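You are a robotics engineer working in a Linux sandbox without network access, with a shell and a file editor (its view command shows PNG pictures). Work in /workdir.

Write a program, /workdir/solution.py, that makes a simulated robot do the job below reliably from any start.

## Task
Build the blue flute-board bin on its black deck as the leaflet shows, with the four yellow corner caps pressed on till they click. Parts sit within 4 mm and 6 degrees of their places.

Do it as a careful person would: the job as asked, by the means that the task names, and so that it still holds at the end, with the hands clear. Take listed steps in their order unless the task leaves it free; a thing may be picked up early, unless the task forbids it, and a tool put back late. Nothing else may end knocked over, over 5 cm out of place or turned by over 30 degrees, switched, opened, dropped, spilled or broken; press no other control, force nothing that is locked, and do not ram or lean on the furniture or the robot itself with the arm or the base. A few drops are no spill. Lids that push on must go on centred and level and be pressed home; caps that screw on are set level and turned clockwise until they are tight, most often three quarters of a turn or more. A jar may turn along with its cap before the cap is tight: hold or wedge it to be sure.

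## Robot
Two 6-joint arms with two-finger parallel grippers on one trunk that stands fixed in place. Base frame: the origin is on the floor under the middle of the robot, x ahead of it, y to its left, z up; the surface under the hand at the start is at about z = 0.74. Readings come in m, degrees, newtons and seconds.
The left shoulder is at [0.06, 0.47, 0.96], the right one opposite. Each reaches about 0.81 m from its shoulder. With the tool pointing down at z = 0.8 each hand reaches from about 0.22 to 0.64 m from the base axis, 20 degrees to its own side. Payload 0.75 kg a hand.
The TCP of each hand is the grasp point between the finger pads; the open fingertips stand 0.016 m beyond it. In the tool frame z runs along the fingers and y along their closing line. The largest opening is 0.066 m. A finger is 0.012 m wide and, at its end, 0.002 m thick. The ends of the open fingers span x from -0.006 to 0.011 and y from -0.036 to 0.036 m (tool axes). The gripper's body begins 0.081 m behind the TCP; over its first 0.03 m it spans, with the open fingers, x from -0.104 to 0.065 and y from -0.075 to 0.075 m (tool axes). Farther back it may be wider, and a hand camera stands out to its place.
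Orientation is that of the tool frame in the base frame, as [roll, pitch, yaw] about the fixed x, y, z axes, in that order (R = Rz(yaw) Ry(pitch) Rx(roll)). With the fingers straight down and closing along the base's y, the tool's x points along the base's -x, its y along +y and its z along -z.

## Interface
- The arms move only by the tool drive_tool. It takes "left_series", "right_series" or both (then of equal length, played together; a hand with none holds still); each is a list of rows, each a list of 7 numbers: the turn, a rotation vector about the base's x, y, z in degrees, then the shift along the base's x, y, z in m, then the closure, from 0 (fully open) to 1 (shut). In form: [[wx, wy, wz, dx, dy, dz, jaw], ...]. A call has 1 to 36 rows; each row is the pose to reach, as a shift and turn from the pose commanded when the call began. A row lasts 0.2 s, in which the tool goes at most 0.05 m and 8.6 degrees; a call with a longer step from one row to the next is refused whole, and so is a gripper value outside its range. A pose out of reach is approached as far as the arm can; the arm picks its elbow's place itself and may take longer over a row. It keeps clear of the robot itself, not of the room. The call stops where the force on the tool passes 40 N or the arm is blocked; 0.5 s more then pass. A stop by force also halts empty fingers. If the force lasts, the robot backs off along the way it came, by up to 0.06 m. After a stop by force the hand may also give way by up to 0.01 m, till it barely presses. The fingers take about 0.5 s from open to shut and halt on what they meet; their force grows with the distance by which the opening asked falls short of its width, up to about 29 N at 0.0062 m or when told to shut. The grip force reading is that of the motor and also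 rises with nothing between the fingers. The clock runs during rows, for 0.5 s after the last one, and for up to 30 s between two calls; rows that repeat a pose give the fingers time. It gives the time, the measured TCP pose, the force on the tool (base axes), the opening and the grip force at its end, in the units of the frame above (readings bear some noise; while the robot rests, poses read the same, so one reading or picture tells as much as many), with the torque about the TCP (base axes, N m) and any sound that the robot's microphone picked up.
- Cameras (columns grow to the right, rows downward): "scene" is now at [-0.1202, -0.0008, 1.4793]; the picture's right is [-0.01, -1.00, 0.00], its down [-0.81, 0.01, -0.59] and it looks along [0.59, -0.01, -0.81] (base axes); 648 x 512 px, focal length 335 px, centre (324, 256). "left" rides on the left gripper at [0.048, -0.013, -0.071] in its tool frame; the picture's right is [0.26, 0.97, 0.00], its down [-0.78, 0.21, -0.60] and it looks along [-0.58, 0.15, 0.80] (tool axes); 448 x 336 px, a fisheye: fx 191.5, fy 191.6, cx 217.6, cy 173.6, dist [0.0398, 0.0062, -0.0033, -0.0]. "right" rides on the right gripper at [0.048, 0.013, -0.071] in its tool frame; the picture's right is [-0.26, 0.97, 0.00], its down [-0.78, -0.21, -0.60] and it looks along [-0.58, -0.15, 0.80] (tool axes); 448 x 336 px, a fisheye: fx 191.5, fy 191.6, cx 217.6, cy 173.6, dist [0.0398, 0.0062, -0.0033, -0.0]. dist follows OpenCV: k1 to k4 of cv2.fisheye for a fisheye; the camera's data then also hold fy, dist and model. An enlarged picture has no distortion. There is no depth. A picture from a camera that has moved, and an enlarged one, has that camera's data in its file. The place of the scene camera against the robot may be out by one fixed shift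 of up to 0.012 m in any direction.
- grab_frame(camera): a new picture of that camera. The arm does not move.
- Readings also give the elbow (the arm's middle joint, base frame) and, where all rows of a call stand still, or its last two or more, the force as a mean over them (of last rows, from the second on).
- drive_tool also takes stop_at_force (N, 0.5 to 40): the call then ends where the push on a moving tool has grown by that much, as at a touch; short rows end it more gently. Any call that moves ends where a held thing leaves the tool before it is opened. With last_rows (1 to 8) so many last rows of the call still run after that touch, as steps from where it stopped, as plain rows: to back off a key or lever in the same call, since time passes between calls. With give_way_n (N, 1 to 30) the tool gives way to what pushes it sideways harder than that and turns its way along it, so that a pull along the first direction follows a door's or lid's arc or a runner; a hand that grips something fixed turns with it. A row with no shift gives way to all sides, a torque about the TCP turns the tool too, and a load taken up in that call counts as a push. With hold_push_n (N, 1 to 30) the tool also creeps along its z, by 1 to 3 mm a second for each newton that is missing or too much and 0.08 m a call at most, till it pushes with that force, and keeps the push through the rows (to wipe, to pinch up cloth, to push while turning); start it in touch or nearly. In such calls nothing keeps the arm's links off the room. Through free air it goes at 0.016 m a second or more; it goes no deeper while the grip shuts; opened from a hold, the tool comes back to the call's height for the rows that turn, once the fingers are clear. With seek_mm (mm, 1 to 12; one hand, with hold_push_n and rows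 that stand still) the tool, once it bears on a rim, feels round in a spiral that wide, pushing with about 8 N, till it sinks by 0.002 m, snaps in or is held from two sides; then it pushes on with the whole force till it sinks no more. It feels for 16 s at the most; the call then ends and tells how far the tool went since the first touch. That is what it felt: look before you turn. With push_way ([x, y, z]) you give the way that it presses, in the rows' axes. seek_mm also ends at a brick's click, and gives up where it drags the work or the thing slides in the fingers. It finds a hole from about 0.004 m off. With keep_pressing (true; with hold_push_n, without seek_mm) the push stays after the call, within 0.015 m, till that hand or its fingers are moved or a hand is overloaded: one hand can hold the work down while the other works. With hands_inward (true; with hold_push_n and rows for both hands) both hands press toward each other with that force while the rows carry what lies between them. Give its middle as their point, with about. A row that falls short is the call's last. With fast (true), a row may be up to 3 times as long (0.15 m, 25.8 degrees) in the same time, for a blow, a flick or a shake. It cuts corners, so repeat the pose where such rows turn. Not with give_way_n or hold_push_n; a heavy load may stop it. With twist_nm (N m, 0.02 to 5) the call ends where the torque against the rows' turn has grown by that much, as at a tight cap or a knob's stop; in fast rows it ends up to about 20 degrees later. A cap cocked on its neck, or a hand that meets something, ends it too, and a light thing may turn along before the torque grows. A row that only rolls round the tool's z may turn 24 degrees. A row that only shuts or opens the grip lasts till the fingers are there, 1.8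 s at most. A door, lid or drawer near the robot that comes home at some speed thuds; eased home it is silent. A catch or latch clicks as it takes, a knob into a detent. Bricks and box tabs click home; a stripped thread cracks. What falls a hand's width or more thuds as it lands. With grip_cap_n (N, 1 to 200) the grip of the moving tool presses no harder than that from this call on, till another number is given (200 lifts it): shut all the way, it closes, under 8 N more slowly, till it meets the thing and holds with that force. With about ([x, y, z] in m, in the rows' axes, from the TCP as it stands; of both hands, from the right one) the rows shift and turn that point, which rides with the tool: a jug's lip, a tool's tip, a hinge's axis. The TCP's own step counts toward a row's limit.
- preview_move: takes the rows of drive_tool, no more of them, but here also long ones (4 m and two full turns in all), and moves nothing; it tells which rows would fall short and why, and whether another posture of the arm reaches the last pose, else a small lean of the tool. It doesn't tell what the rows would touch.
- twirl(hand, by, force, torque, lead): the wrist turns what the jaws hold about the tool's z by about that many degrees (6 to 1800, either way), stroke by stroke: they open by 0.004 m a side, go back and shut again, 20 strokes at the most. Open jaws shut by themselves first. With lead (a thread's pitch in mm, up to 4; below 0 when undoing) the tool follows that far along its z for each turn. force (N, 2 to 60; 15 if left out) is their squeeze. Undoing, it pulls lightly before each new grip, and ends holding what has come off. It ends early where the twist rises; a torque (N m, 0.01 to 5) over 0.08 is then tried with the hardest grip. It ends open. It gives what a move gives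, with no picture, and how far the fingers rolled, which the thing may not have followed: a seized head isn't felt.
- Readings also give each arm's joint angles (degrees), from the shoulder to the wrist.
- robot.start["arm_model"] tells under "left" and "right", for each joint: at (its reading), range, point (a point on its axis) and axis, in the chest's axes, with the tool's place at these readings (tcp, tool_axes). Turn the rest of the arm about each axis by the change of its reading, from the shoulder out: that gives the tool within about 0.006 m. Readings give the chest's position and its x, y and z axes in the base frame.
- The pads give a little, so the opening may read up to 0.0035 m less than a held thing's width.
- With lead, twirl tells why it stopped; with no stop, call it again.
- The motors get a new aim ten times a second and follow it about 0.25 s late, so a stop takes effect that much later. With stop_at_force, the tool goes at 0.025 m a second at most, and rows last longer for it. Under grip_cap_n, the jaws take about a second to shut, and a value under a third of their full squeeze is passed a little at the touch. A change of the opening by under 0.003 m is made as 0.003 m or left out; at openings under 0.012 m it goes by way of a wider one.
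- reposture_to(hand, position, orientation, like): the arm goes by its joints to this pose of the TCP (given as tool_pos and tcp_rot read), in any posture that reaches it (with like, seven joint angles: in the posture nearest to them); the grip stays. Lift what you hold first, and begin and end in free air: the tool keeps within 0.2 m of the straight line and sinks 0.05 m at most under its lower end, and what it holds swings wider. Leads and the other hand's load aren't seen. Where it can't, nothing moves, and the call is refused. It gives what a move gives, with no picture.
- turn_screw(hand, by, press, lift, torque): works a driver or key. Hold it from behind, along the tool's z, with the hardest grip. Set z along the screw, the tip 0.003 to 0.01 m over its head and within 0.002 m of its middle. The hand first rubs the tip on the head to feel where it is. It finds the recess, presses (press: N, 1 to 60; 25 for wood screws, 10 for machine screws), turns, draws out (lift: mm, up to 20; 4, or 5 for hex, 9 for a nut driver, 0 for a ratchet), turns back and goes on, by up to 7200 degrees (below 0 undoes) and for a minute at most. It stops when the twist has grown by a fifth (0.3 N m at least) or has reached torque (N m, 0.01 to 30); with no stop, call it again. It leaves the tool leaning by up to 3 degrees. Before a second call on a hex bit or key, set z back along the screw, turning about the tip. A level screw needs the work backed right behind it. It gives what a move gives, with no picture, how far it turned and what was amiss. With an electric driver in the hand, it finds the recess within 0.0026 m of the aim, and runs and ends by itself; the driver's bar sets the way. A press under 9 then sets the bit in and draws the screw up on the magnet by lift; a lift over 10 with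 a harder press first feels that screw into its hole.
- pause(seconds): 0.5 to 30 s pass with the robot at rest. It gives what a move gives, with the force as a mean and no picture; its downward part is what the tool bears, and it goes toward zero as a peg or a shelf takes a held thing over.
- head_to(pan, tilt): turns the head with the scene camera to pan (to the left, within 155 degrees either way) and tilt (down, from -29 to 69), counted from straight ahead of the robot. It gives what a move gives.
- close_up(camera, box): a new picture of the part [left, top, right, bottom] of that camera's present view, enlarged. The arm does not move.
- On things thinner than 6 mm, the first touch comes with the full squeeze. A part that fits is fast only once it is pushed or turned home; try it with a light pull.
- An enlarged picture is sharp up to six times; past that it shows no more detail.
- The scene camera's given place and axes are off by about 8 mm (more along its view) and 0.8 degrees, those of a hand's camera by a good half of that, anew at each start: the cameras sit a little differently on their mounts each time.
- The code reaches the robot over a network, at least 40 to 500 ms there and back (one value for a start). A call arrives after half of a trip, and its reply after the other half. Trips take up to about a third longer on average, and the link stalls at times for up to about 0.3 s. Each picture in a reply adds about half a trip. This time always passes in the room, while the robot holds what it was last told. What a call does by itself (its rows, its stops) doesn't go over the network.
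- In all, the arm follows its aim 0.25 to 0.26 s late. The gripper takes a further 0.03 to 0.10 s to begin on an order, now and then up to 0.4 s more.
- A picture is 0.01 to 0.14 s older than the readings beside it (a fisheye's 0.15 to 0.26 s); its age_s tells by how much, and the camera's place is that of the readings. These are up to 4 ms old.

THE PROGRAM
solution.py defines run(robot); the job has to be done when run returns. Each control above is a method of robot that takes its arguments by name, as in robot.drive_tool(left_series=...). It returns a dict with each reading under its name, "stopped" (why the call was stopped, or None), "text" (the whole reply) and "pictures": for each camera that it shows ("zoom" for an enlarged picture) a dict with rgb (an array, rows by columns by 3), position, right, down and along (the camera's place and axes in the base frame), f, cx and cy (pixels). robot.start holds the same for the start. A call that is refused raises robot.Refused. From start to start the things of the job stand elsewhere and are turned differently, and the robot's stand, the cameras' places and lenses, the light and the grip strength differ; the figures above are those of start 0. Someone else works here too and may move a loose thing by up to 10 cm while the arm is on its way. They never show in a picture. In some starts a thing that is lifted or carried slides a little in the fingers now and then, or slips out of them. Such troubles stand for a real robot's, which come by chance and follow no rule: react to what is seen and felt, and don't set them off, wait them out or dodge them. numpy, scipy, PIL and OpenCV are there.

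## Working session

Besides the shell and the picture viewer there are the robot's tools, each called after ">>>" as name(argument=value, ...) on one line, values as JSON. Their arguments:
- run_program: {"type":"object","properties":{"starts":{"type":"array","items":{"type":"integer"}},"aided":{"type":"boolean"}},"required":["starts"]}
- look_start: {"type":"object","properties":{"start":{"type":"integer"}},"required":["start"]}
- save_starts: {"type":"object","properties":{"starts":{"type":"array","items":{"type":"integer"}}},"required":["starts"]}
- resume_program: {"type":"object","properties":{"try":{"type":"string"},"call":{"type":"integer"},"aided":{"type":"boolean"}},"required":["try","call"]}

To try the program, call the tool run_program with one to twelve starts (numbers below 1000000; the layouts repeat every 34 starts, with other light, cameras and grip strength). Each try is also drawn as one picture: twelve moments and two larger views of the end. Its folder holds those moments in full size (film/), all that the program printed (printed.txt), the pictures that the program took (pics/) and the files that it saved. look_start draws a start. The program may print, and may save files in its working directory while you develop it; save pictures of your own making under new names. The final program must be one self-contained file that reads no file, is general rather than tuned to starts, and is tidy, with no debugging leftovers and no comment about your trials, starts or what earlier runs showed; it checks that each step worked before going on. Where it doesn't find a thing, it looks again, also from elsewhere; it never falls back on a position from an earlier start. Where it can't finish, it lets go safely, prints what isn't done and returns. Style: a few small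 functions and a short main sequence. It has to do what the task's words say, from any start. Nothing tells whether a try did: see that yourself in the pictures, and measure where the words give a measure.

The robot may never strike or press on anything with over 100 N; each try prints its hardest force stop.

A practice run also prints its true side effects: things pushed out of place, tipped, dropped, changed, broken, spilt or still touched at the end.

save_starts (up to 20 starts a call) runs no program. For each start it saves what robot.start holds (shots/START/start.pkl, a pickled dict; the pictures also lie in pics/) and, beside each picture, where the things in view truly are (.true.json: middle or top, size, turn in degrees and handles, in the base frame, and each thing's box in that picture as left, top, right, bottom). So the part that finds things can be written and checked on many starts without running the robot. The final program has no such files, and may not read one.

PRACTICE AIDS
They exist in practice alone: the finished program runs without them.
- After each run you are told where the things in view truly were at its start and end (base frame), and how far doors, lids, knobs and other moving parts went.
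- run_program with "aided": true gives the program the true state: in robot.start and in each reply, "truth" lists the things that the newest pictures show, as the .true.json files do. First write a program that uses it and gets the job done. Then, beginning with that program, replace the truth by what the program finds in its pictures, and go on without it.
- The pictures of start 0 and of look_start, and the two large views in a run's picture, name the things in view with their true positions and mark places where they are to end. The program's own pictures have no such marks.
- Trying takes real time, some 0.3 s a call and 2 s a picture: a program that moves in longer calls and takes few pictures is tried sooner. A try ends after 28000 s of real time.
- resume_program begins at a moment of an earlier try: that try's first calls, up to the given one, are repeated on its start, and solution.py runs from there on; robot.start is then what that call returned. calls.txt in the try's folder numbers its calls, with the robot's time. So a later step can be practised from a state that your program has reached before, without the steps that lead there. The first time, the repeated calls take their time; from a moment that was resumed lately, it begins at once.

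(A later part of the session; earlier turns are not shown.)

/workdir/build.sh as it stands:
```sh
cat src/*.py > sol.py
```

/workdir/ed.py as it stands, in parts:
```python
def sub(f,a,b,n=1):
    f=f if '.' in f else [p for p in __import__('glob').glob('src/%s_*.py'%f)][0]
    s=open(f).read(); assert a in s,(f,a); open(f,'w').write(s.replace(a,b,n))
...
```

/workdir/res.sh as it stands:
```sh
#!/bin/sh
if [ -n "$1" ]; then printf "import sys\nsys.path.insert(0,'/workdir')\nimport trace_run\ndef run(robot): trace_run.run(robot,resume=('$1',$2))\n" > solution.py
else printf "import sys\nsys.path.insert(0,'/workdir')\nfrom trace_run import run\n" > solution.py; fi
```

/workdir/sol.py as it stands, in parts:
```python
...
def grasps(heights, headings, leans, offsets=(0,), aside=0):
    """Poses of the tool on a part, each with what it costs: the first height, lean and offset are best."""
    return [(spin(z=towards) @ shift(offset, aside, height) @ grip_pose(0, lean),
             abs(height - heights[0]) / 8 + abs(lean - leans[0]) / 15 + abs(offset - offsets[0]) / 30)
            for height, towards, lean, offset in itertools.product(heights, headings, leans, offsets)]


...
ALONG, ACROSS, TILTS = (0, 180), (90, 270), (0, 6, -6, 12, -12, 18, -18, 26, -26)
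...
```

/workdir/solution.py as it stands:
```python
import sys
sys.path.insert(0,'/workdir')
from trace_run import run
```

```bash
cd /workdir; cat src/c_arms.py src/e_maps.py
```

```text
# ---------------------------------------------------------------- arms

UPPER_ARM, FOREARM, HAND = 305.8, 300.0, 199.7
SAG = np.array([0, -1.52, -0.38, 0, -0.05, 0])
FRICTION = np.array([0.14, 1.22, 0.32, 0.18, 0.23, 0.18])
STIFFNESS = np.array([5.2, 5.2, 5.2, 2, 2, 2])  # N m for each degree
STRETCH = 597.0  # from shoulder to wrist
OPENING, CEILING = 66.0, TABLE + 150


def grip_pose(towards=0.0, lean=0.0):
    """Fingers down with the camera behind them as seen along the heading `towards`, leaning ahead by `lean`."""
    return spin(z=towards) @ spin(y=180 - lean)


class Arm:
    def __init__(self, rig, side):
        self.rig, self.side = rig, side
        self.shoulder = 1000 * (np.array(rig.reply['chest position']) + rig.reply['arm_model'][side]['point'][1])
        self.error, self.closure = np.eye(4), 0.0
        self.learnt, self.command, self.anchored = np.zeros((2, 6)), None, False
        self.hand = Body(side + ' hand', GRIPPER, 'black')
        self.grip = Body('grip', parent=self.hand)
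        self.fingers = [Body('finger', shape, 'finger', parent=self.hand) for shape in FINGERS]
        self.links = [Body('link', LINK, 'black'), Body('link', LINK, 'black')]
        self.update(rig.reply)
        self.camera = Camera(side, rig.reply['pictures'][side], self.hand)
        self.solids = [*self.links, self.hand, *self.fingers, Body('camera', HAND_CAMERA, 'black', parent=self.camera)]

    def update(self, reply):
        turn = Rotation.from_euler('xyz', reply[self.side + '_tcp_rot'], degrees=True).as_rotvec(degrees=True)
        self.reading = pose(1000 * np.array(reply[self.side + '_tool_pos']), turn)
        self.joints = self.inverse(self.reading)
        self.opening = 1000 * reply[self.side + '_opening']
        self.force = np.array(reply[self.side + '_ft_force'])
        self.hand.local = self.corrected(self.reading, self.error)
        for finger, side in zip(self.fingers, (1, -1)):
            finger.local = shift(y=side * self.opening / 2)
        self.links[0].local, self.links[1].local = self.forward(self.joints)[:2]

    def forward(self, q):
        """Poses of the upper arm, the forearm and the tool."""
        turns = spin(y=q * [0, 1, 1, 0, 1, 0], z=q * [1, 0, 0, 1, 0, 1])
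        upper = placed(turns[0] @ turns[1], self.shoulder)
        fore = placed(upper @ turns[2], apply(upper, (0, 0, UPPER_ARM)))
        wrist = placed(fore @ turns[3] @ turns[4] @ turns[5], apply(fore, (0, 0, FOREARM)))
        return upper, fore, placed(wrist, apply(wrist, (0, 0, HAND)))

    def wrist(self, T):
        return T[..., :3, 3] - HAND * T[..., :3, 2] - self.shoulder

    def inverse(self, T):
        wrist = self.wrist(T)
        span = norm(wrist, axis=-1)
        bend = arccos((span ** 2 - UPPER_ARM ** 2 - FOREARM ** 2) / (2 * UPPER_ARM * FOREARM))
        rise = arccos(wrist[..., 2] / span) - arccos((span ** 2 + UPPER_ARM ** 2 - FOREARM ** 2) / (2 * UPPER_ARM * span))
        R = spin(y=-rise - bend) @ spin(z=-heading(wrist)) @ T
        return stack(heading(wrist), rise, bend, heading(R[..., 2]), arccos(R[..., 2, 2]), heading(R[..., 2, :2] * [-1, 1]))

    def own_axes(self, T):
        return pose(T[..., :3, 3], stack(0, 0, heading(T[..., :3, 3] - self.shoulder)))

    def corrected(self, T, error):
        """Applies an error of the readings, which is kept in axes that turn with the arm."""
        axes = self.own_axes(T)
        return axes @ error @ inv(axes) @ T

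    def learn(self):
        """Takes the hand's fitted pose as the truth behind the present reading."""
        axes = self.own_axes(self.reading)
        self.error = inv(axes) @ self.hand.local @ inv(self.reading) @ axes

    def joints_for(self, T):
        """Joint angles that put the hand at T, leaning it where the arm is too short."""
        aim = self.corrected(T, inv(self.error))
        aim = aim @ inv(self.corrected(aim, self.error)) @ T
        out = aim[:3, 3] - self.shoulder
        lean = arccos(aim[:3, 2] @ unit(out)) - arccos((out @ out + HAND ** 2 - STRETCH ** 2) / (2 * HAND * norm(out)))
        return self.inverse(placed(pose(turn=unit(np.cross(aim[:3, 2], out)) * max(lean, 0)) @ aim, aim[:3, 3]))

    def line(self, T, speed):
        """Joint angles, row by row, that take the tool straight to T."""
        start, end = self.joints, self.joints_for(T)
        steps = [self.forward(q)[2] for q in np.linspace(start, end, 9)]
        a, b = steps[0][:3, 3], steps[-1][:3, 3]
        turn = 8 * max(norm(turn_between(A, B)) for A, B in zip(steps, steps[1:]))
        count = int(max(norm(b - a) / speed, turn / min(6.5, speed / 2))) + 1
        return [self.inverse(placed(self.forward(start + (end - start) * t)[2], a + (b - a) * t))
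                for t in np.linspace(0, 1, count + 1)[1:]]

    def clear(self, T):
        """T, raised so that the hand and what it holds pass over everything."""
        points = apply(T @ inv(self.hand.T), corners_of(*self.solids[2:], *self.rig.on(self.grip)))
        return shift(z=max(0, CEILING - points[:, 2].min())) @ T

    def swing(self, T):
        """Joint angles, row by row, that turn evenly to T; the shoulder lifts where the hand would dip."""
        end = self.joints_for(T)
        path = np.linspace(self.joints, end, int(norm((end - self.joints) * [2, 2, 1.5, 1, 1, 1]) / 9) + 2)[1:]
        for q in path:
            tool = self.corrected(self.forward(q)[2], self.error)
            q[1] -= np.degrees((self.clear(tool) - tool)[2, 3] / norm(tool[:3, 3] - self.shoulder))
        return path

    def trail(self, q, way):
        """By how much each joint stays behind its command as it turns that way."""
        weight = np.ones(6)
        weight[1] = (UPPER_ARM * np.sin(np.radians(q[1])) + FOREARM * np.sin(np.radians(q[1] + q[2]))) / 500
        return (SAG + way * FRICTION) * weight + self.learnt[0] + way * self.learnt[1]

    def play(self, commands, free=False):
        """Commands one set of joint angles after the other; tells whether all were played."""
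        for first in range(0, len(commands), 30):
            poses = [self.forward(q)[2] for q in commands[first:first + 30]]
            rows = [[*turn_between(self.command, T), *(T - self.command)[:3, 3] / 1000, self.closure] for T in poses]
            reply = self.rig.drive(**{self.side + '_series': rows + rows[-1:]}, fast=True)
            self.command = poses[-1]
            if reply['stopped'] or 'out of reach' in reply['text']:
                self.command, self.anchored = self.forward(self.joints + SAG)[2], False
                if reply['stopped'] and (free or 'left the tool' in reply['text']):
                    raise Trouble(f'the {self.side} arm has stopped: {reply["stopped"]}')
                return False
        return True

    def follow(self, path, free=True):
        """Leads each joint along the path by what it trails; in `free` air it learns how much that is."""
        self.learnt *= self.anchored * np.exp(-norm((self.forward(path[-1])[2] - self.reading)[:3, 3]) / 300)
        lead, last, way, commands = self.inverse(self.command) - self.joints, self.joints, np.zeros(6), []
        for q in path:
            moving = abs(q - last) > 0.04
            way, last = np.where(moving, np.sign(q - last), way), np.where(moving, q, last)
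            commands.append(q + np.where(way, self.trail(q, way), lead))
        if self.play(commands, free) and free:
            self.learnt = np.clip(self.learnt + (path[-1] - self.joints) * [0.35 * abs(way), 0.25 * way], -1, 1)
        if free and norm((self.forward(path[-1])[2] - self.reading)[:3, 3]) > 40:
            raise Trouble(f'the {self.side} arm is held up')

    def move(self, T, speed=40, free=True):
        self.follow(self.line(T, speed), free)

    def press(self, force):
        """Pushes straight down with that force through the joints' springs, then eases off."""
        heights = np.array([self.forward(self.joints + step)[2][2, 3] for step in np.eye(7, 6) / 10])
        levers = np.degrees(heights[6] - heights[:6]) / 100
        lead, slack = self.inverse(self.command) - self.joints, self.joints + self.trail(self.joints, np.clip(levers * 20, -1, 1))
        if self.play([slack + part * force * levers / STIFFNESS for part in (0.2, 0.4, 0.6, 0.8, 1, 1)]):
            self.play([self.joints + lead])

    def anchor(self):
        """Commands the present pose outright, which is needed at the start and after a stop."""
        if not self.anchored:
            self.command = self.forward(self.joints + SAG)[2]
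            angles = Rotation.from_matrix(self.command[:3, :3]).as_euler('xyz', degrees=True)
            self.rig.take(self.rig.robot.reposture_to(
                hand=self.side, position=list(self.command[:3, 3] / 1000), orientation=list(angles)))
            self.anchored = True

    def settle(self, T, within=1.5, tries=4):
        """Moves to T and corrects till the tool is that near it."""
        for _ in range(tries):
            self.move(T, 15)
            if norm(self.hand.T[:3, 3] - T[:3, 3]) < within and norm(turn_between(self.hand.T, T)) < 1:
                break

    def open_to(self, width):
        self.closure = float(np.clip(1 - width / OPENING, 0, 1))
        self.rig.drive(**{self.side + '_series': [[0, 0, 0, 0, 0, 0, self.closure]] * 2})


class Rig:
    """The robot with its cameras, and the things it knows of."""

    def __init__(self, robot):
        self.robot, self.reply, self.things = robot, robot.start, []
        self.floor, self.room, self.clicked, self.failed = None, None, False, []
        self.platform = Body('platform', PLATFORM, 'black')
        self.scene = Camera('scene', robot.start['pictures']['scene'])
        self.arms = self.left, self.right = Arm(self, 'left'), Arm(self, 'right')

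    def take(self, reply):
        self.reply, self.clicked = reply, self.clicked or any(sound in reply['text'] for sound in ('click', 'snap'))
        for arm in self.arms:
            arm.update(reply)
        return reply

    def drive(self, **arguments):
        return self.take(self.robot.drive_tool(**arguments))

    def all(self, kind):
        return [thing for thing in self.things if thing.kind is kind]

    def seated(self, kind):
        return [part for part in self.all(kind) if part.seat is not None]

    @property
    def deck(self):
        return self.all(DECK)[0]

    def holder(self, thing):
        return next((arm for arm in self.arms if thing.parent is arm.grip), None)

    def on(self, base):
        """The things that ride on the base, after the base itself."""
        return sorted((thing for thing in self.things if thing.rides_on(base)), key=lambda thing: thing is not base)

    def loose(self):
        return [thing for thing in self.things if thing.kind.holds and not thing.parent]

    def solids(self):
        return [*self.things, self.platform, *self.left.solids, *self.right.solids]

    def picture(self, camera, points=None, margin=12):
        """A new picture: the whole view, or an enlargement round the points."""
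        if points is None:
            return Picture(camera, self.robot.grab_frame(camera=camera.name)['pictures'][camera.name])
        size = camera.first.size
        pixels = np.clip(camera.first.project(points), 0, size)
        shape = size / size[0] if camera is self.scene else np.ones(2)
        half = shape * np.clip(((np.ptp(pixels, axis=0) / 2 + margin) / shape).max(), size[0] / 12, size[1] / 2 - 1)
        middle = np.clip((pixels.min(0) + pixels.max(0)) / 2, half, size - half)
        corners = [int(v) for v in (*(middle - half), *(middle + half))]
        return Picture(camera, self.robot.close_up(camera=camera.name, box=corners)['pictures']['zoom'])

    def fit(self, pictures, bodies, free, reach=0):
        matches = fit(pictures, bodies, free, self.solids(), reach)
        self.accept({})
        return matches

    def accept(self, poses):
        """Gives the bodies these poses, and learns from the hands' poses how far their readings are out."""
        for body, local in poses.items():
            body.local = local
        for arm in self.arms:
            arm.learn()



# ---------------------------------------------------------------- maps of the table

CELL, MAP_CORNER, MAP_SHAPE = 2.0, np.array([60, -700]), (720, 480)  # rows run along y, columns along x


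def cells(points):
    return np.int32((points[..., :2] - MAP_CORNER) / CELL + 0.5)


def read(chart, points):
    column, row = np.moveaxis(cells(points), -1, 0)
    return chart[row.clip(0, MAP_SHAPE[0] - 1), column.clip(0, MAP_SHAPE[1] - 1)]


def spread(poses, points):
    """The points as they lie under each of the poses."""
    return points @ np.swapaxes(poses[..., :3, :3], -1, -2) + poses[..., None, :3, 3]


def grown(chart, by):
    size = 2 * int(by / CELL) + 1
    return cv2.dilate(chart.astype(np.float32), cv2.getStructuringElement(cv2.MORPH_ELLIPSE, (size, size)))


def distances(mask):
    return CELL * cv2.distanceTransform(np.uint8(~mask), cv2.DIST_L2, 5).clip(0, 500)


def relief(things):
    """How high the things stand over each cell, with a margin round them."""
    heights = np.zeros(MAP_SHAPE, np.float32)
    for piece in sorted((apply(t.T, piece) for t in things for piece in t.shape.pieces), key=lambda p: p[:, 2].max()):
        cv2.fillConvexPoly(heights, cv2.convexHull(cells(piece)), piece[:, 2].max() - TABLE)
    return grown(heights, 4)
```

```bash
cd /workdir; cat src/f_survey.py src/g_planning.py; cat trace_run.py lg.sh ed.py
```

```text
# ---------------------------------------------------------------- finding things

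COLOURS = 'table', 'black', 'grey', 'blue', 'yellow', 'brown'
MAP_POINTS = stack(*np.meshgrid(*(a + CELL * np.arange(n) for a, n in zip(MAP_CORNER, MAP_SHAPE[::-1]))), TABLE)
SCENE_DOUBT, LYING_DOUBT = (8, 8, 12, 0.8, 0.8, 0.8), (4, 4, 0.3, 0.1, 0.1, 2)
STORED_DOUBTS = {STAND: (1.5, 1, 0.3, 0.7, 0.7, 2), RACK: (1.5, 0.7, 0.3, 3, 0.4, 1)}
FOUND = 0.4


class TopView:
    """The colours in some pictures of one camera, laid out on the map of the table."""

    def __init__(self, pictures):
        self.eye = pictures[0].camera.T[:3, 3]
        rgb, self.unseen = np.zeros((*MAP_SHAPE, 3)), np.ones(MAP_SHAPE, bool)
        for picture in pictures:
            pixels = picture.project(MAP_POINTS)
            shown = picture.shows(pixels)
            rgb[shown], self.unseen[shown] = sample(picture.rgb, pixels)[shown] * picture.camera.gains, False
        self.masks = colour_masks(rgb)

    def paint(self, bodies, whole=True):
        """Where the bodies appear, each with the number of its colour."""
        labels = np.zeros(MAP_SHAPE, np.uint8)
        for body in sorted(bodies, key=lambda b: (b.parent is not None, -norm(b.T[:3, 3] - self.eye))):
            T, number = body.T, COLOURS.index(body.colour) if body.colour in COLOURS else 1
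            for piece in body.shape.pieces if whole else body.shape.coloured:
                rays = apply(T, piece) - self.eye
                spots = self.eye + rays * (TABLE - self.eye[2]) / np.minimum(rays[:, 2:], -10)
                if rays[:, 2].mean() < -20:
                    cv2.fillConvexPoly(labels, cv2.convexHull(cells(spots)), number)
        return labels

    def evidence(self, others):
        """For each colour, what a cell counts inside a thing's outline; for the table's, what it counts round it."""
        unknown = self.unseen | (grown(self.paint(others), 2) > 0)
        inside = [np.where(unknown, 0.25, self.masks[colour]) for colour in COLOURS[1:]]
        return np.float32([np.where(unknown, -0.15, self.masks['table'] - 1), *inside])

    def match(self, evidence, group, T, reach):
        """The best score of a group, whose first member carries the rest, within reach of T, and where that is."""
        before, group[0].local = group[0].local, T
        labels, group[0].local = self.paint(group, whole=False), before
        outline = cv2.dilate(labels, np.ones((9, 9)))
        x, y, width, height = cv2.boundingRect(outline)
        labels, outline = (a[y:y + height, x:x + width] for a in (labels, outline))
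        steps, scores, inside = int(reach / CELL), np.zeros((1, 1), np.float32), np.count_nonzero(labels)
        ring = np.count_nonzero(outline) - inside
        for number in np.unique(labels[outline > 0]):
            weight = 1 / inside if number else np.clip(1 / inside, 0.5 / ring, 1.4 / ring)
            window = cv2.getRectSubPix(evidence[number], (width + 2 * steps, height + 2 * steps),
                                       (x + (width - 1) / 2, y + (height - 1) / 2))
            scores = scores + weight * cv2.matchTemplate(window, np.float32((outline > 0) & (labels == number)), cv2.TM_CCORR)
        _, score, _, where = cv2.minMaxLoc(scores)
        return score, shift(*(np.array(where) - steps) * CELL * 0.95) @ T

    def search(self, evidence, group, places, reach):
        """The best match of a group within reach of the places; of turns that look alike, the nearest to its own."""
        half = 180 / len(group[0].kind.twins)
        yaws = heading(group[0].T[:3, 0]) + np.arange(-half, half, 8)
        found = [self.match(evidence, group, on_table(x, y, yaw), reach) for x, y, _ in places for yaw in yaws]
        for step in (3, 1):
            best = sorted(found, key=lambda match: -match[0])[:step]
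            found = [self.match(evidence, group, T @ spin(z=k * step), 10 * step) for _, T in best for k in range(-2, 3)]
        return max(found, key=lambda match: match[0], default=(0, None))


def doubts(rig, things):
    free = [thing for thing in things if thing.parent is not rig.deck and not rig.holder(thing)]
    return {thing: STORED_DOUBTS[thing.parent.kind] if thing.parent else LYING_DOUBT for thing in free}


def follow_moves(rig, view):
    """Finds the things that have been moved."""
    for thing in [thing for thing in rig.things if not thing.parent]:
        group = rig.on(thing)
        evidence = view.evidence([solid for solid in rig.solids() if solid not in group])
        here = view.match(evidence, group, thing.T, 2)[0]
        score, T = view.search(evidence, group, [thing.T[:3, 3]], 130)
        if score > max(FOUND, here + 0.06):
            thing.local = T


def missing(rig):
    return [kind for kind, count in COUNTS.items() for _ in range(count - len(rig.all(kind)))]


def find_missing(rig, view, kinds=COUNTS):
    """Adds what the view shows of the things that are not known."""
    for kind in kinds:
        while kind in missing(rig):
            first, evidence = Thing(kind), view.evidence(rig.solids())
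            group = [first, *(Thing(part, place, first) for part, place in LOADS.get(kind, ()))]
            reach = 90 if kind in LOADS else 310
            places = box(np.arange(170 + reach, 790, 2 * reach), np.arange(reach - 620, 700, 2 * reach), (0,))
            likely = read(distances(evidence[COLOURS.index(kind.colour)] > 0.8), places) < 1.5 * reach
            score, first.local = view.search(evidence, group, places[likely], reach)
            if score < FOUND:
                break
            rig.things += group


def chart_room(rig, view):
    """Maps the free top of the table, and what rises round it: the robot's platform, the leaflet and the room's walls."""
    top = np.uint8((view.masks['table'] > 0.3) | (grown(view.paint(rig.things), 8) > 0))
    top = cv2.morphologyEx(cv2.morphologyEx(top, cv2.MORPH_CLOSE, np.ones((7, 7))), cv2.MORPH_OPEN, np.ones((21, 21)))
    labels = cv2.connectedComponents(top)[1]
    rig.floor = labels == read(labels, rig.deck.T[:3, 3])
    front = MAP_POINTS[0, int(np.median(rig.floor[200:-200].argmax(1))), 0]
    rig.platform.local = shift(np.clip(0.85 * (front - 209), -25, 25))
    behind = distances(rig.floor | (MAP_POINTS[..., 0] < 620))
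    beside = (grown(rig.floor, 20).max(1, keepdims=True) == 0) & (MAP_POINTS[..., 0] > 380)
    rig.room = np.max([3 * behind, np.float32(600) * beside, relief([rig.platform])], 0)


def groove_darkness(rig, picture, T):
    """How much darker than its flanks a groove on the +x side of a post at T would be; a little if it is hidden."""
    marks = np.vstack([box((7, 8.5), (-1, 0, 1), (112.1,)), box((10.1,), (0,), range(60, 110, 10))])
    rows = np.stack([apply(T, marks + [0, y, 0]) for y in (0, 5.5, -5.5)])
    seen = ~hidden_by(rig.solids(), picture.camera.T[:3, 3], rows.reshape(-1, 3)).reshape(3, -1).any(0)
    groove, *flanks = sample(picture.tones, picture.project(rows)).mean(2)
    return np.mean([*(1 - groove / np.minimum(*flanks))[seen], 0.08])


def orient_posts(rig, picture, posts):
    """Turns each post's model so that its grooves lie on the two darkest sides; tells whether any had to be turned."""
    first, tried = {post: post.local for post in posts}, {post: [] for post in posts}
    for angle in (0, 90, 180, 270):
        rig.accept({post: first[post] @ spin(z=angle) for post in posts})
        rig.fit([picture], posts, doubts(rig, posts))
        for post in posts:
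            tried[post].append((sum(groove_darkness(rig, picture, post.T @ spin(z=a)) for a in (0, 90)), angle, post.local))
    best = {post: max(tried[post]) for post in posts}
    rig.accept({post: best[post][2] for post in posts})
    return any(angle for _, angle, _ in best.values())


def place_scene_camera(rig, pictures):
    """Corrects the scene camera's pose by the large things, whose sizes are known, and maps the table."""
    find_missing(rig, TopView(pictures), (RACK, DECK, STAND))
    if len(rig.things) < 12:
        raise Trouble('the deck, the stand or the rack is not to be seen')
    for reach in (10, 0):
        rig.fit(pictures, rig.things, {rig.scene: SCENE_DOUBT, **doubts(rig, rig.things)}, reach)
    view = TopView(pictures)
    chart_room(rig, view)
    find_missing(rig, view)
    chart_room(rig, view)


def survey(rig):
    """Brings all that is known of the table up to date from the scene camera."""
    pictures = [rig.picture(rig.scene, box((200, 800), (y - 210, y + 210), (TABLE,)), 0) for y in (-400, 0, 400)]
    if rig.floor is None:
        place_scene_camera(rig, pictures)
    view = TopView(pictures)
    follow_moves(rig, view)
    find_missing(rig, view)
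    lying = [thing for thing in rig.things if not rig.holder(thing)]
    rig.fit(pictures, lying, doubts(rig, lying), 6)
    posts = [post for post in rig.all(POST) if post.parent in rig.all(STAND)]
    if posts:
        orient_posts(rig, rig.picture(rig.scene, corners_of(*posts), 4), posts)


# ---------------------------------------------------------------- planning

FINGER_SKIN = FINGERS[0].skin(10)
GRIPPER_SKIN = np.vstack([GRIPPER.skin(14) * [1.08, 1.04, 1] + [0, 0, 4], box((36, 50, 68), (-28, -10, 10, 28), (-63, -95))])
GRIP_COST = 3.0
Way = namedtuple('Way', 'arm part grasp seat cost tilt', defaults=[0])


def has_room(poses, kind, heights):
    """Whether the gripper, open for that kind of part, stays above the relief at each pose."""
    finger = FINGER_SKIN + [0, kind.width / 2 + 10, 0]
    points = spread(np.float32(poses), np.float32(np.vstack([finger, finger * [1, -1, 1], GRIPPER_SKIN])))
    return (points[..., 2] - TABLE > read(heights, points)).all(-1)


def strain(arm, poses, exact=False):
    """What each pose costs the arm; infinite where it is out of reach. `exact` work needs a bent elbow and wrist."""
    costs, near = np.full(len(poses), np.inf), norm(arm.wrist(poses), axis=1) < 640
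    if near.any():
        aims = arm.corrected(poses[near], inv(arm.error))
        span, (_, rise, _, roll, pitch, twist) = norm(arm.wrist(aims), axis=1), abs(arm.inverse(aims)).T
        cost = (1 + 3 * exact) * (2 * ramp(span, 555, 595) ** 2 + ramp(pitch, 40, 18) ** 2 + 2 * ramp(rise, 74, 80) ** 2)
        cost += ramp(span, 390, 250) + ramp(roll, 45, 110) + 2 * ramp(twist, 80, 150)
        fine = (span > 160) & (span < 595) & (rise < 80) & (pitch > 18) & (pitch < 118) & (roll < 110) & (twist < 150)
        costs[near] = np.where(fine, cost, np.inf)
    return costs


def surroundings(rig, *without):
    """The relief of all that is not on the deck."""
    return np.maximum(rig.room, relief(t for t in rig.things if not (t.rides_on(rig.deck) or rig.holder(t) or t in without)))


def tilted(grasp, angle, height):
    """A grasp, tilted sideways about the line along the part at that height and raised as much as a fingertip dips."""
    return shift(z=height + np.abs(angle) / 4) @ spin(x=angle) @ shift(z=-height) @ grasp


def grudge(arm, grasp):
    """An extra cost for a grasp that has just led to trouble."""
    return 2 * sum(way.arm is arm and way.grasp is grasp for way in arm.rig.failed)


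def picks(rig, part):
    """The arms and grasps that can take a part, the deck aside; each with the tilt sideways that suits it best."""
    if rig.holder(part):
        return [Way(rig.holder(part), part, inv(part.T) @ rig.holder(part).hand.T, None, 0)]
    kind, heights, found = part.kind, surroundings(rig, part), []
    for arm, (grasp, cost) in itertools.product(rig.arms, kind.holds):
        poses = part.T @ tilted(grasp, kind.tilts, grasp[2, 3])
        costs = np.where(has_room(poses, kind, heights), cost + strain(arm, poses) + np.abs(kind.tilts) / 4, np.inf)
        if costs.min() < np.inf:
            found.append(Way(arm, part, grasp, None, costs.min() + grudge(arm, grasp), kind.tilts[costs.argmin()]))
    return found


def ways_to(rig, kind, seats):
    """All ways to take a part of that kind and set it in one of the seats."""
    parts = [t for t in rig.all(kind) if t.seat is None]
    parts = [t for t in parts if rig.holder(t)] or [t for t in parts if t.parent is rig.deck] or parts
    places, built = np.concatenate([seat @ kind.twins for seat in seats]), relief(rig.on(rig.deck))
    return [way._replace(seat=seat) for part in parts for way in picks(rig, part)
            for seat in places[has_room(rig.deck.T @ places @ way.grasp, kind, built)]]


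def costs_with(ways, decks):
    """What each way costs with the deck at each of the poses."""
    known = {}
    for way in ways:
        tool = way.seat @ shift(z=way.part.kind.gates[0]) @ way.grasp
        key = way.arm, (tool.round(2) + 0.0).tobytes()
        if key not in known:
            known[key] = np.float32(strain(way.arm, decks @ tool, exact=True))
        yield way.cost + known[key]


def best_way(rig, ways, deck, margin=0):
    """The cheapest way that has room both at the part and at its seat with the deck at that pose, and its cost."""
    costs = np.ravel(list(costs_with(ways, deck[None])))
    built, around = grown(relief(rig.on(rig.deck)), margin), grown(surroundings(rig), margin)
    for k in np.argsort(costs)[:np.isfinite(costs).sum()]:
        way = ways[k]
        if (has_room(deck @ way.seat @ way.grasp, way.part.kind, around)
                and has_room(rig.deck.T @ inv(deck) @ way.part.T @ way.grasp, way.part.kind, built)):
            return way, costs[k]
    return None, np.inf


def gaps(poses, points, mask):
    """How far the points stay from the mask under each pose."""
    chart = distances(mask)
    return np.concatenate([read(chart, spread(some, points)).min(1) for some in np.array_split(poses, 20)])


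def footprint(kind):
    low, high = kind.shape.corners.min(0), kind.shape.corners.max(0)
    return box(*(np.linspace(low[k], high[k], int((high - low)[k] / 22) + 2) for k in (0, 1)), (0,))


def deck_poses(rig):
    """The deck's present pose and all others that have room, with a price for coming near other things."""
    own, points = relief([rig.deck]) > 0, footprint(DECK)
    fixed = relief(rig.on(*rig.all(STAND)) + rig.on(*rig.all(RACK))) > 0
    barred = fixed | (grown(rig.floor | own, 16) == 0) | (rig.room > 0)
    poses = on_table(*box(range(210, 700, 18), range(-400, 450, 18), range(0, 360, 9)).T)
    poses = poses[read(distances(barred), poses[:, :3, 3]) > 85]
    poses = np.concatenate([[rig.deck.T], poses[gaps(poses, points, barred) > 7]])
    to_fixed, to_loose = gaps(poses, points, barred), gaps(poses, points, relief(rig.loose()) > 0)
    return poses, 1.5 * ramp(to_fixed, 30, 5) + ramp(to_loose, 30, 5) + 6 * (to_loose < 5)


def handles(rig):
    """The ways to take hold of the deck, by a sill or by a part that is in it."""
    found = []
    for part in rig.on(rig.deck):
        heights = relief(t for t in rig.on(rig.deck) if t is not part)
        for grasp, cost in part.kind.handles:
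            tool = part.T @ grasp
            if has_room(tool, part.kind, heights) and read(heights, tool[:3, 3]) < tool[2, 3] - TABLE:
                found += [Way(arm, part, grasp, inv(rig.deck.T) @ part.T, cost + 2 * grudge(arm, grasp))
                          for arm in rig.arms if not rig.on(arm.grip)]
    return found


def drag_graph(rig, poses, prices, holds):
    """Nodes are the deck's poses, first at rest and then once for each handle; links take hold, drag or let go."""
    count, around, links = len(poses), surroundings(rig), []
    marks = np.hstack([poses[:, :2, 3], 120 * poses[:, :2, 0]])
    pairs = cKDTree(marks).query_pairs(28, output_type='ndarray')
    a, b = np.vstack([pairs, pairs[:, ::-1]]).T
    lengths = norm(marks[a] - marks[b], axis=1) / 200
    for k, way in enumerate(holds, 1):
        tools = poses @ way.seat @ way.grasp
        costs = strain(way.arm, tools)
        for some in np.array_split(np.flatnonzero(np.isfinite(costs)), 10):
            costs[some[~has_room(tools[some], way.part.kind, around)]] = np.inf
        fine = np.isfinite(costs)
        nodes, steps = np.flatnonzero(fine), fine[a] & fine[b]
        links += [(GRIP_COST + (way.cost + costs[nodes]) / 2, nodes, k * count + nodes),
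                  (0.01 + prices[nodes], k * count + nodes, nodes),
                  (lengths[steps] * (1 + 3 * prices + costs)[b[steps]], k * count + a[steps], k * count + b[steps])]
    weights, sources, targets = (np.concatenate(column) for column in zip(*links))
    return csr_matrix((weights, (sources, targets)), shape=[count * (len(holds) + 1)] * 2)


def best_drag(rig, ways):
    """The handle and path of the first drag toward the best pose for the open seats; none if the deck is there."""
    (poses, prices), holds = deck_poses(rig), handles(rig)
    efforts, before = dijkstra(drag_graph(rig, poses, prices, holds), indices=0, return_predecessors=True)
    goals = np.flatnonzero(np.isfinite(efforts[:len(poses)]))
    goals = goals[::len(goals) // 2500 + 1]
    by_seat = {}
    for way, costs in zip(ways, costs_with(ways, poses[goals])):
        key = tuple(way.seat[:3, 3].round())
        by_seat[key] = np.minimum(by_seat.get(key, np.inf), costs)
    costs = np.array(list(by_seat.values()))
    totals = efforts[goals] + costs.min(0) + np.minimum(costs - np.nan_to_num(costs.min(0)), GRIP_COST).sum(0)
    for node in goals[np.argsort(totals)[:min(300, np.isfinite(totals).sum())]]:
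        if best_way(rig, ways, poses[node], 10 * (node > 0))[0]:
            trail = []
            while node > 0:
                trail, node = [divmod(node, len(poses))] + trail, before[node]
            first = list(itertools.takewhile(lambda step: step[0], trail))
            return (holds[first[0][0] - 1], poses[[step[1] for step in first]]) if first else (None, None)
    raise Trouble('the deck cannot be brought within reach')


def way_aside(rig, part, path):
    """A way to lay a small part down well away from the deck's path and from all other things."""
    busy = (surroundings(rig, part) > 0) | ~rig.floor
    busy[tuple(cells(spread(path, footprint(DECK))).reshape(-1, 2).T[::-1])] = True
    spots = on_table(*box(range(220, 700, 20), range(-640, 660, 20), range(0, 360, 30)).T)
    room = gaps(spots, footprint(part.kind), busy)
    spots, prices = spots[room > 15], (4 * ramp(room, 60, 15) + 4 * ramp(abs(spots[:, 1, 3]), 450, 100))[room > 15]
    built, around = relief(rig.on(rig.deck)), np.maximum(surroundings(rig, part), relief(rig.on(rig.deck)))
    for way in sorted(picks(rig, part), key=lambda way: way.cost):
        costs = prices + strain(way.arm, spots @ way.grasp)
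        for spot in spots[np.argsort(costs)[:min(50, np.isfinite(costs).sum())]]:
            if has_room(part.T @ way.grasp, part.kind, built) and has_room(spot @ way.grasp, part.kind, around):
                return way._replace(seat=spot)
    return None


def in_the_way(rig, path):
    """The small parts that the deck would push on its path."""
    points = spread(path, footprint(DECK))
    return [part for part in rig.loose() if read(relief([part]), points).any()]
"""runs sol.run with logging; resumes when RESUME is set"""
import os
os.environ['OMP_NUM_THREADS']=os.environ['OPENBLAS_NUM_THREADS']='1'
import sys,time,traceback,numpy as np,cv2,sol as S,dbg,off
from dbg import log
cv2.setNumThreads(1)
def v6(T): return np.r_[T[:3,3],S.turn_between(np.eye(4),T)].round(1).tolist()
def flat(T): return '(%.0f,%.0f,%.0f)'%(*T[:2,3],S.heading(T[:3,0]))
def wrap(name,before=None,after=None):
    f=getattr(S,name)
    def g(*a,**k):
        if before: before(*a,**k)
        r=f(*a,**k)
        if after: after(r,*a,**k)
        return r
    setattr(S,name,g)
def way(w): return '%s %s %s lean %.0f head %.0f tilt %d cost %.1f'%(w.arm.side,w.part.name,flat(w.part.T),S.arccos(-w.grasp[2,2]),S.heading(-(w.part.T@w.grasp)[:3,0]),w.tilt,w.cost)
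def check(rig):
    """compares the model with the truth, when aided"""
    tr=rig.robot.truth
    if not tr: return
    bad=[]; T=[(t,b) for t in tr for b in off.things_of([t])]; pairs=[]
    for t,b in T:
        c=[m for m in rig.things if m.shape is b.shape]
        if c: pairs.append((t,b,min(c,key=lambda m:S.norm(S.apply(m.T,m.shape.middle)-1000*np.array(t['centre'])))))
        else: bad.append('missing '+b.name)
    P=np.array([S.apply(m.T,m.shape.middle) for t,b,m in pairs]); Q=1000*np.array([t['centre'] for t,b,m in pairs]); ok=S.norm(P-Q,axis=1)<45
    for _ in range(3):
        R=S.Rotation.align_vectors((Q[ok]-Q[ok].mean(0))*[1,1,0],(P[ok]-P[ok].mean(0))*[1,1,0])[0]; E=R.apply(P-P[ok].mean(0))+Q[ok].mean(0)-Q; E[:,2]=P[:,2]-Q[:,2]; d=S.norm(E,axis=1); ok=d<max(5,np.median(d)*2)
    yaw=R.as_rotvec(degrees=True)[2]
    for (t,b,m),e in zip(pairs,E):
        per={S.POST:360,S.CAP:1}.get(b.kind,180); a=(S.heading(m.T[:3,0])+yaw-t['yaw']+per/2)%per-per/2
        if S.norm(e)>4 or abs(a)>4 or t.get('tilt',0)>2: bad.append('%s%s e%s a%.0f tilt%s'%(b.name,flat(b.T),e.round().tolist(),a,t.get('tilt')))
    if bad: log('  DIFFERS',bad)
def trace():
    wrap('survey',lambda rig:dbg.keep(S,rig),lambda r,rig:check(rig))
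    wrap('take',lambda w:log('TAKE',way(w)))
    wrap('drag',lambda w,p:log('DRAG',way(w),flat(p[0]),'->',flat(p[-1]),len(p)))
    wrap('lay_down',lambda arm,part,spot:log('LAY',part.name,flat(spot)))
    wrap('insert',lambda arm,part,seat:log('INSERT',part.name,flat(seat),'joints',arm.joints_for(S.over(arm,part,seat,0)).round().astype(int).tolist()))
    wrap('offset',None,lambda r,arm,part,seat,*a:log('  offset',v6(S.inv(S.place_of(arm.rig,seat))@part.T),'grip',v6(arm.grip.local)[::2],'lean',v6(S.inv(arm.rig.deck.T@seat)@S.place_of(arm.rig,seat))[:2],'Fz',arm.force[2]))
    wrap('let_go',lambda arm,kind:None)
    k0=S.look
    def look(arm,groups,*a,**k):
        k0(arm,groups,*a,**k)
        for p in k.get('also',()): log('  seated',v6(S.inv(p.seat)@p.local))
    S.look=look
    f0=S.Arm.follow
    def follow(self,path,*a,**k):
        f0(self,path,*a,**k)
        if os.path.exists('/workdir/v/JOINTS'): log('    E',(path[-1]-self.joints).round(2),'mm',(self.reading-self.forward(path[-1])[2])[:3,3].round(1))
    S.Arm.follow=follow
    p0=S.Arm.press; F=[]; y0=S.Arm.play
    def play(self,c,*a,**k):
        q=self.joints; r=y0(self,c,*a,**k); F.append(self.force.tolist())
        if os.path.exists('/workdir/v/JOINTS'): log('    J moved',(self.joints-q).round(2),'lead',(self.inverse(self.command)-self.joints).round(2),'learnt',self.learnt[:,:3].round(2).tolist(),'F',self.force)
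        return r
    S.Arm.play=play
    def press(self,f): z=self.hand.T[2,3]; p0(self,f); log('  press',f,'sank %.1f'%(z-self.hand.T[2,3]),'F',F[-2],'opening %.1f'%self.opening)
    S.Arm.press=press
    t0=S.Trouble.__init__
    def init(self,*a): t0(self,*a); log('TROUBLE',*a)
    S.Trouble.__init__=init
def run(robot,resume=None):
    trace()
    if resume:
        robot,rig=dbg.resume(S,robot,*resume); S.Rig.__new__=lambda *a:rig; S.Rig.__init__=lambda *a:None; S.calibrate=lambda a:None
    else: robot=dbg.hook(S,robot)
    if os.path.exists('/workdir/v/HOOK.py'): exec(open('/workdir/v/HOOK.py').read(),dict(globals(),robot=robot))
    if os.path.exists('/workdir/v/STOP'):
        n=[int(open('/workdir/v/STOP').read())]; a0=S.advance
        def advance(*a):
            n[0]-=1
            try: a0(*a)
            finally:
                if n[0]<=0: raise SystemExit
        S.advance=advance
    try: S.run(robot)
    except SystemExit: pass
    except Exception: log(traceback.format_exc()); raise
#!/bin/sh
# lg.sh run from to [f]: log lines between calls; f keeps the fits
awk -F'[][ ]' -v a=$2 -v b=$3 '$2>=a && $2<=b' runs/$1*/log.txt | { [ -n "$4" ] && cat || grep -v 'fit#'; } | sed 's/^\[\([0-9]*\) [0-9]*s\] */\1 /; s/, / /g' | cut -c1-${W:-170}
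def sub(f,a,b,n=1):
    f=f if '.' in f else [p for p in __import__('glob').glob('src/%s_*.py'%f)][0]
    s=open(f).read(); assert a in s,(f,a); open(f,'w').write(s.replace(a,b,n))
def cut(f,a,b,new):
    """replaces from the text a up to (not including) the text b; b None is the end"""
    f=f if '.' in f else [p for p in __import__('glob').glob('src/%s_*.py'%f)][0]
    s=open(f).read(); i=s.index(a); j=len(s) if b is None else s.index(b,i); open(f,'w').write(s[:i]+new+s[j:])
```

```bash
cd /workdir; python3 -c "
from ed import *
sub('d','grasps([75], ALONG, (10, 0, 20, 30), (0, -15))','grasps([84], ALONG, (10, 0, 20, 30), (0, -15))')
"; sh build.sh; ./res.sh; ls runs | tail -14; W=150 ./lg.sh 039_start52 0 2000 | grep -n -B12 -A3 TROUBLE | cut -c1-170 | head -90
```

```text
034_start52
034_start53
034_start6
034_start8
035_start52
036_start52
037_start52
038_start52
039_start12
039_start45
039_start47
039_start5
039_start52
039_start8
115-773 offset [-0.3 -0.2 101.1 0.3 0.2 -0.0] grip [0.3 1.0 -0.4] lean [0.0 0.0] Fz 1.6
116-778 offset [-1.9 -4.9 25.3 -3.2 1.1 -0.0] grip [0.7 1.8 0.5] lean [-0.0 0.0] Fz 4.8
117-783 offset [2.0 4.3 27.6 3.1 -0.9 -0.1] grip [0.4 0.9 -0.4] lean [-0.0 0.0] Fz 4.8
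118-788 offset [-1.1 -4.6 23.8 -2.9 0.7 0.2] grip [0.7 1.7 0.3] lean [0.0 0.0] Fz 3.5
119-793 offset [0.8 4.1 27.7 3.1 -0.8 -0.0] grip [0.4 0.9 -0.4] lean [-0.0 -0.0] Fz 4.0
120-798 offset [-0.6 -4.5 25.9 -3.5 0.4 0.2] grip [0.9 2.0 0.1] lean [0.0 -0.0] Fz 5.0
121-803 offset [2.2 4.7 27.8 3.4 -0.8 -0.2] grip [0.4 0.9 -0.4] lean [0.0 0.0] Fz 4.1
122-808 offset [-0.8 -2.8 25.1 -2.2 0.3 -0.3] grip [0.5 1.1 -0.3] lean [0.0 0.0] Fz 3.9
123-813 offset [1.5 3.6 28.2 -0.0 0.8 0.9] grip [-1.3 0.4 0.5] lean [0.0 0.0] Fz 4.8
124-818 offset [-2.1 -3.4 24.8 -2.1 1.2 -0.0] grip [-1.1 1.5 1.3] lean [-0.0 0.0] Fz 4.8
125-823 offset [-0.5 -0.3 24.9 -0.2 0.0 -0.1] grip [-0.8 2.2 1.4] lean [0.0 0.0] Fz 4.8
126-827 offset [-0.7 2.9 19.3 2.9 2.2 -0.9] grip [-1.2 2.5 4.3] lean [-0.0 0.0] Fz 7.5
127:827 TROUBLE the divider does not enter its seat
128-831 SURVEY
129-834 DIFFERS ['short wall(261,403,-19) e[-2.0 -3.0 -2.0] a-1 tilt13']
130-834 INSERT divider (0,0,-90) joints [-46 47 73 -2 44 -12]
--
154-972 TAKE right channel (339,-245,66) lean 10 head 66 tilt 0 cost 1.0
155-996 INSERT channel (0,70,0) joints [60 59 43 6 70 -28]
156-1003 offset [8.3 -2.8 50.8 -0.3 0.6 -1.6] grip [-0.2 -0.0 -0.2] lean [-0.1 -0.5] Fz -2.8
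157-1008 offset [-1.3 0.3 17.8 -0.3 0.0 0.3] grip [-0.2 -0.3 -0.3] lean [-0.1 -0.3] Fz 3.1
158-1013 offset [-0.1 -0.7 20.2 0.1 0.2 -0.1] grip [-0.2 -0.2 -0.2] lean [-0.0 -0.4] Fz 4.0
159-1017 offset [0.5 -1.6 14.5 -0.2 -0.2 0.2] grip [-1.2 -0.2 0.6] lean [0.5 -0.8] Fz 13.9
160-1022 offset [1.4 0.5 19.3 0.1 0.1 -0.3] grip [-1.1 -0.0 0.8] lean [-0.0 -0.4] Fz 3.8
161-1027 offset [-0.6 -0.6 18.1 -0.2 -0.1 0.0] grip [-1.2 -0.0 0.7] lean [-0.0 -0.4] Fz 3.6
162-1031 offset [-0.7 0.5 7.9 0.1 0.3 -0.1] grip [-0.7 -0.2 0.7] lean [-0.0 -0.9] Fz 4.1
163-1033 press 10 sank 8.4 F [-6.6 -11.1 4.8] opening 11.2
164-1036 offset [-1.8 1.4 1.4 0.6 0.1 -0.0] grip [-0.9 -0.4 -0.2] lean [-0.8 -0.3] Fz 2.2
165-1041 seated [-2.4 1.2 1.6 0.2 0.6 -0.4]
166:1041 TROUBLE the channel stands off its seat
167-1045 SURVEY
168-1048 TAKE left channel (320,50,89) lean 10 head -91 tilt 0 cost 0.0
169-1074 INSERT channel (0,70,0) joints [-54 40 76 -9 54 39]
```

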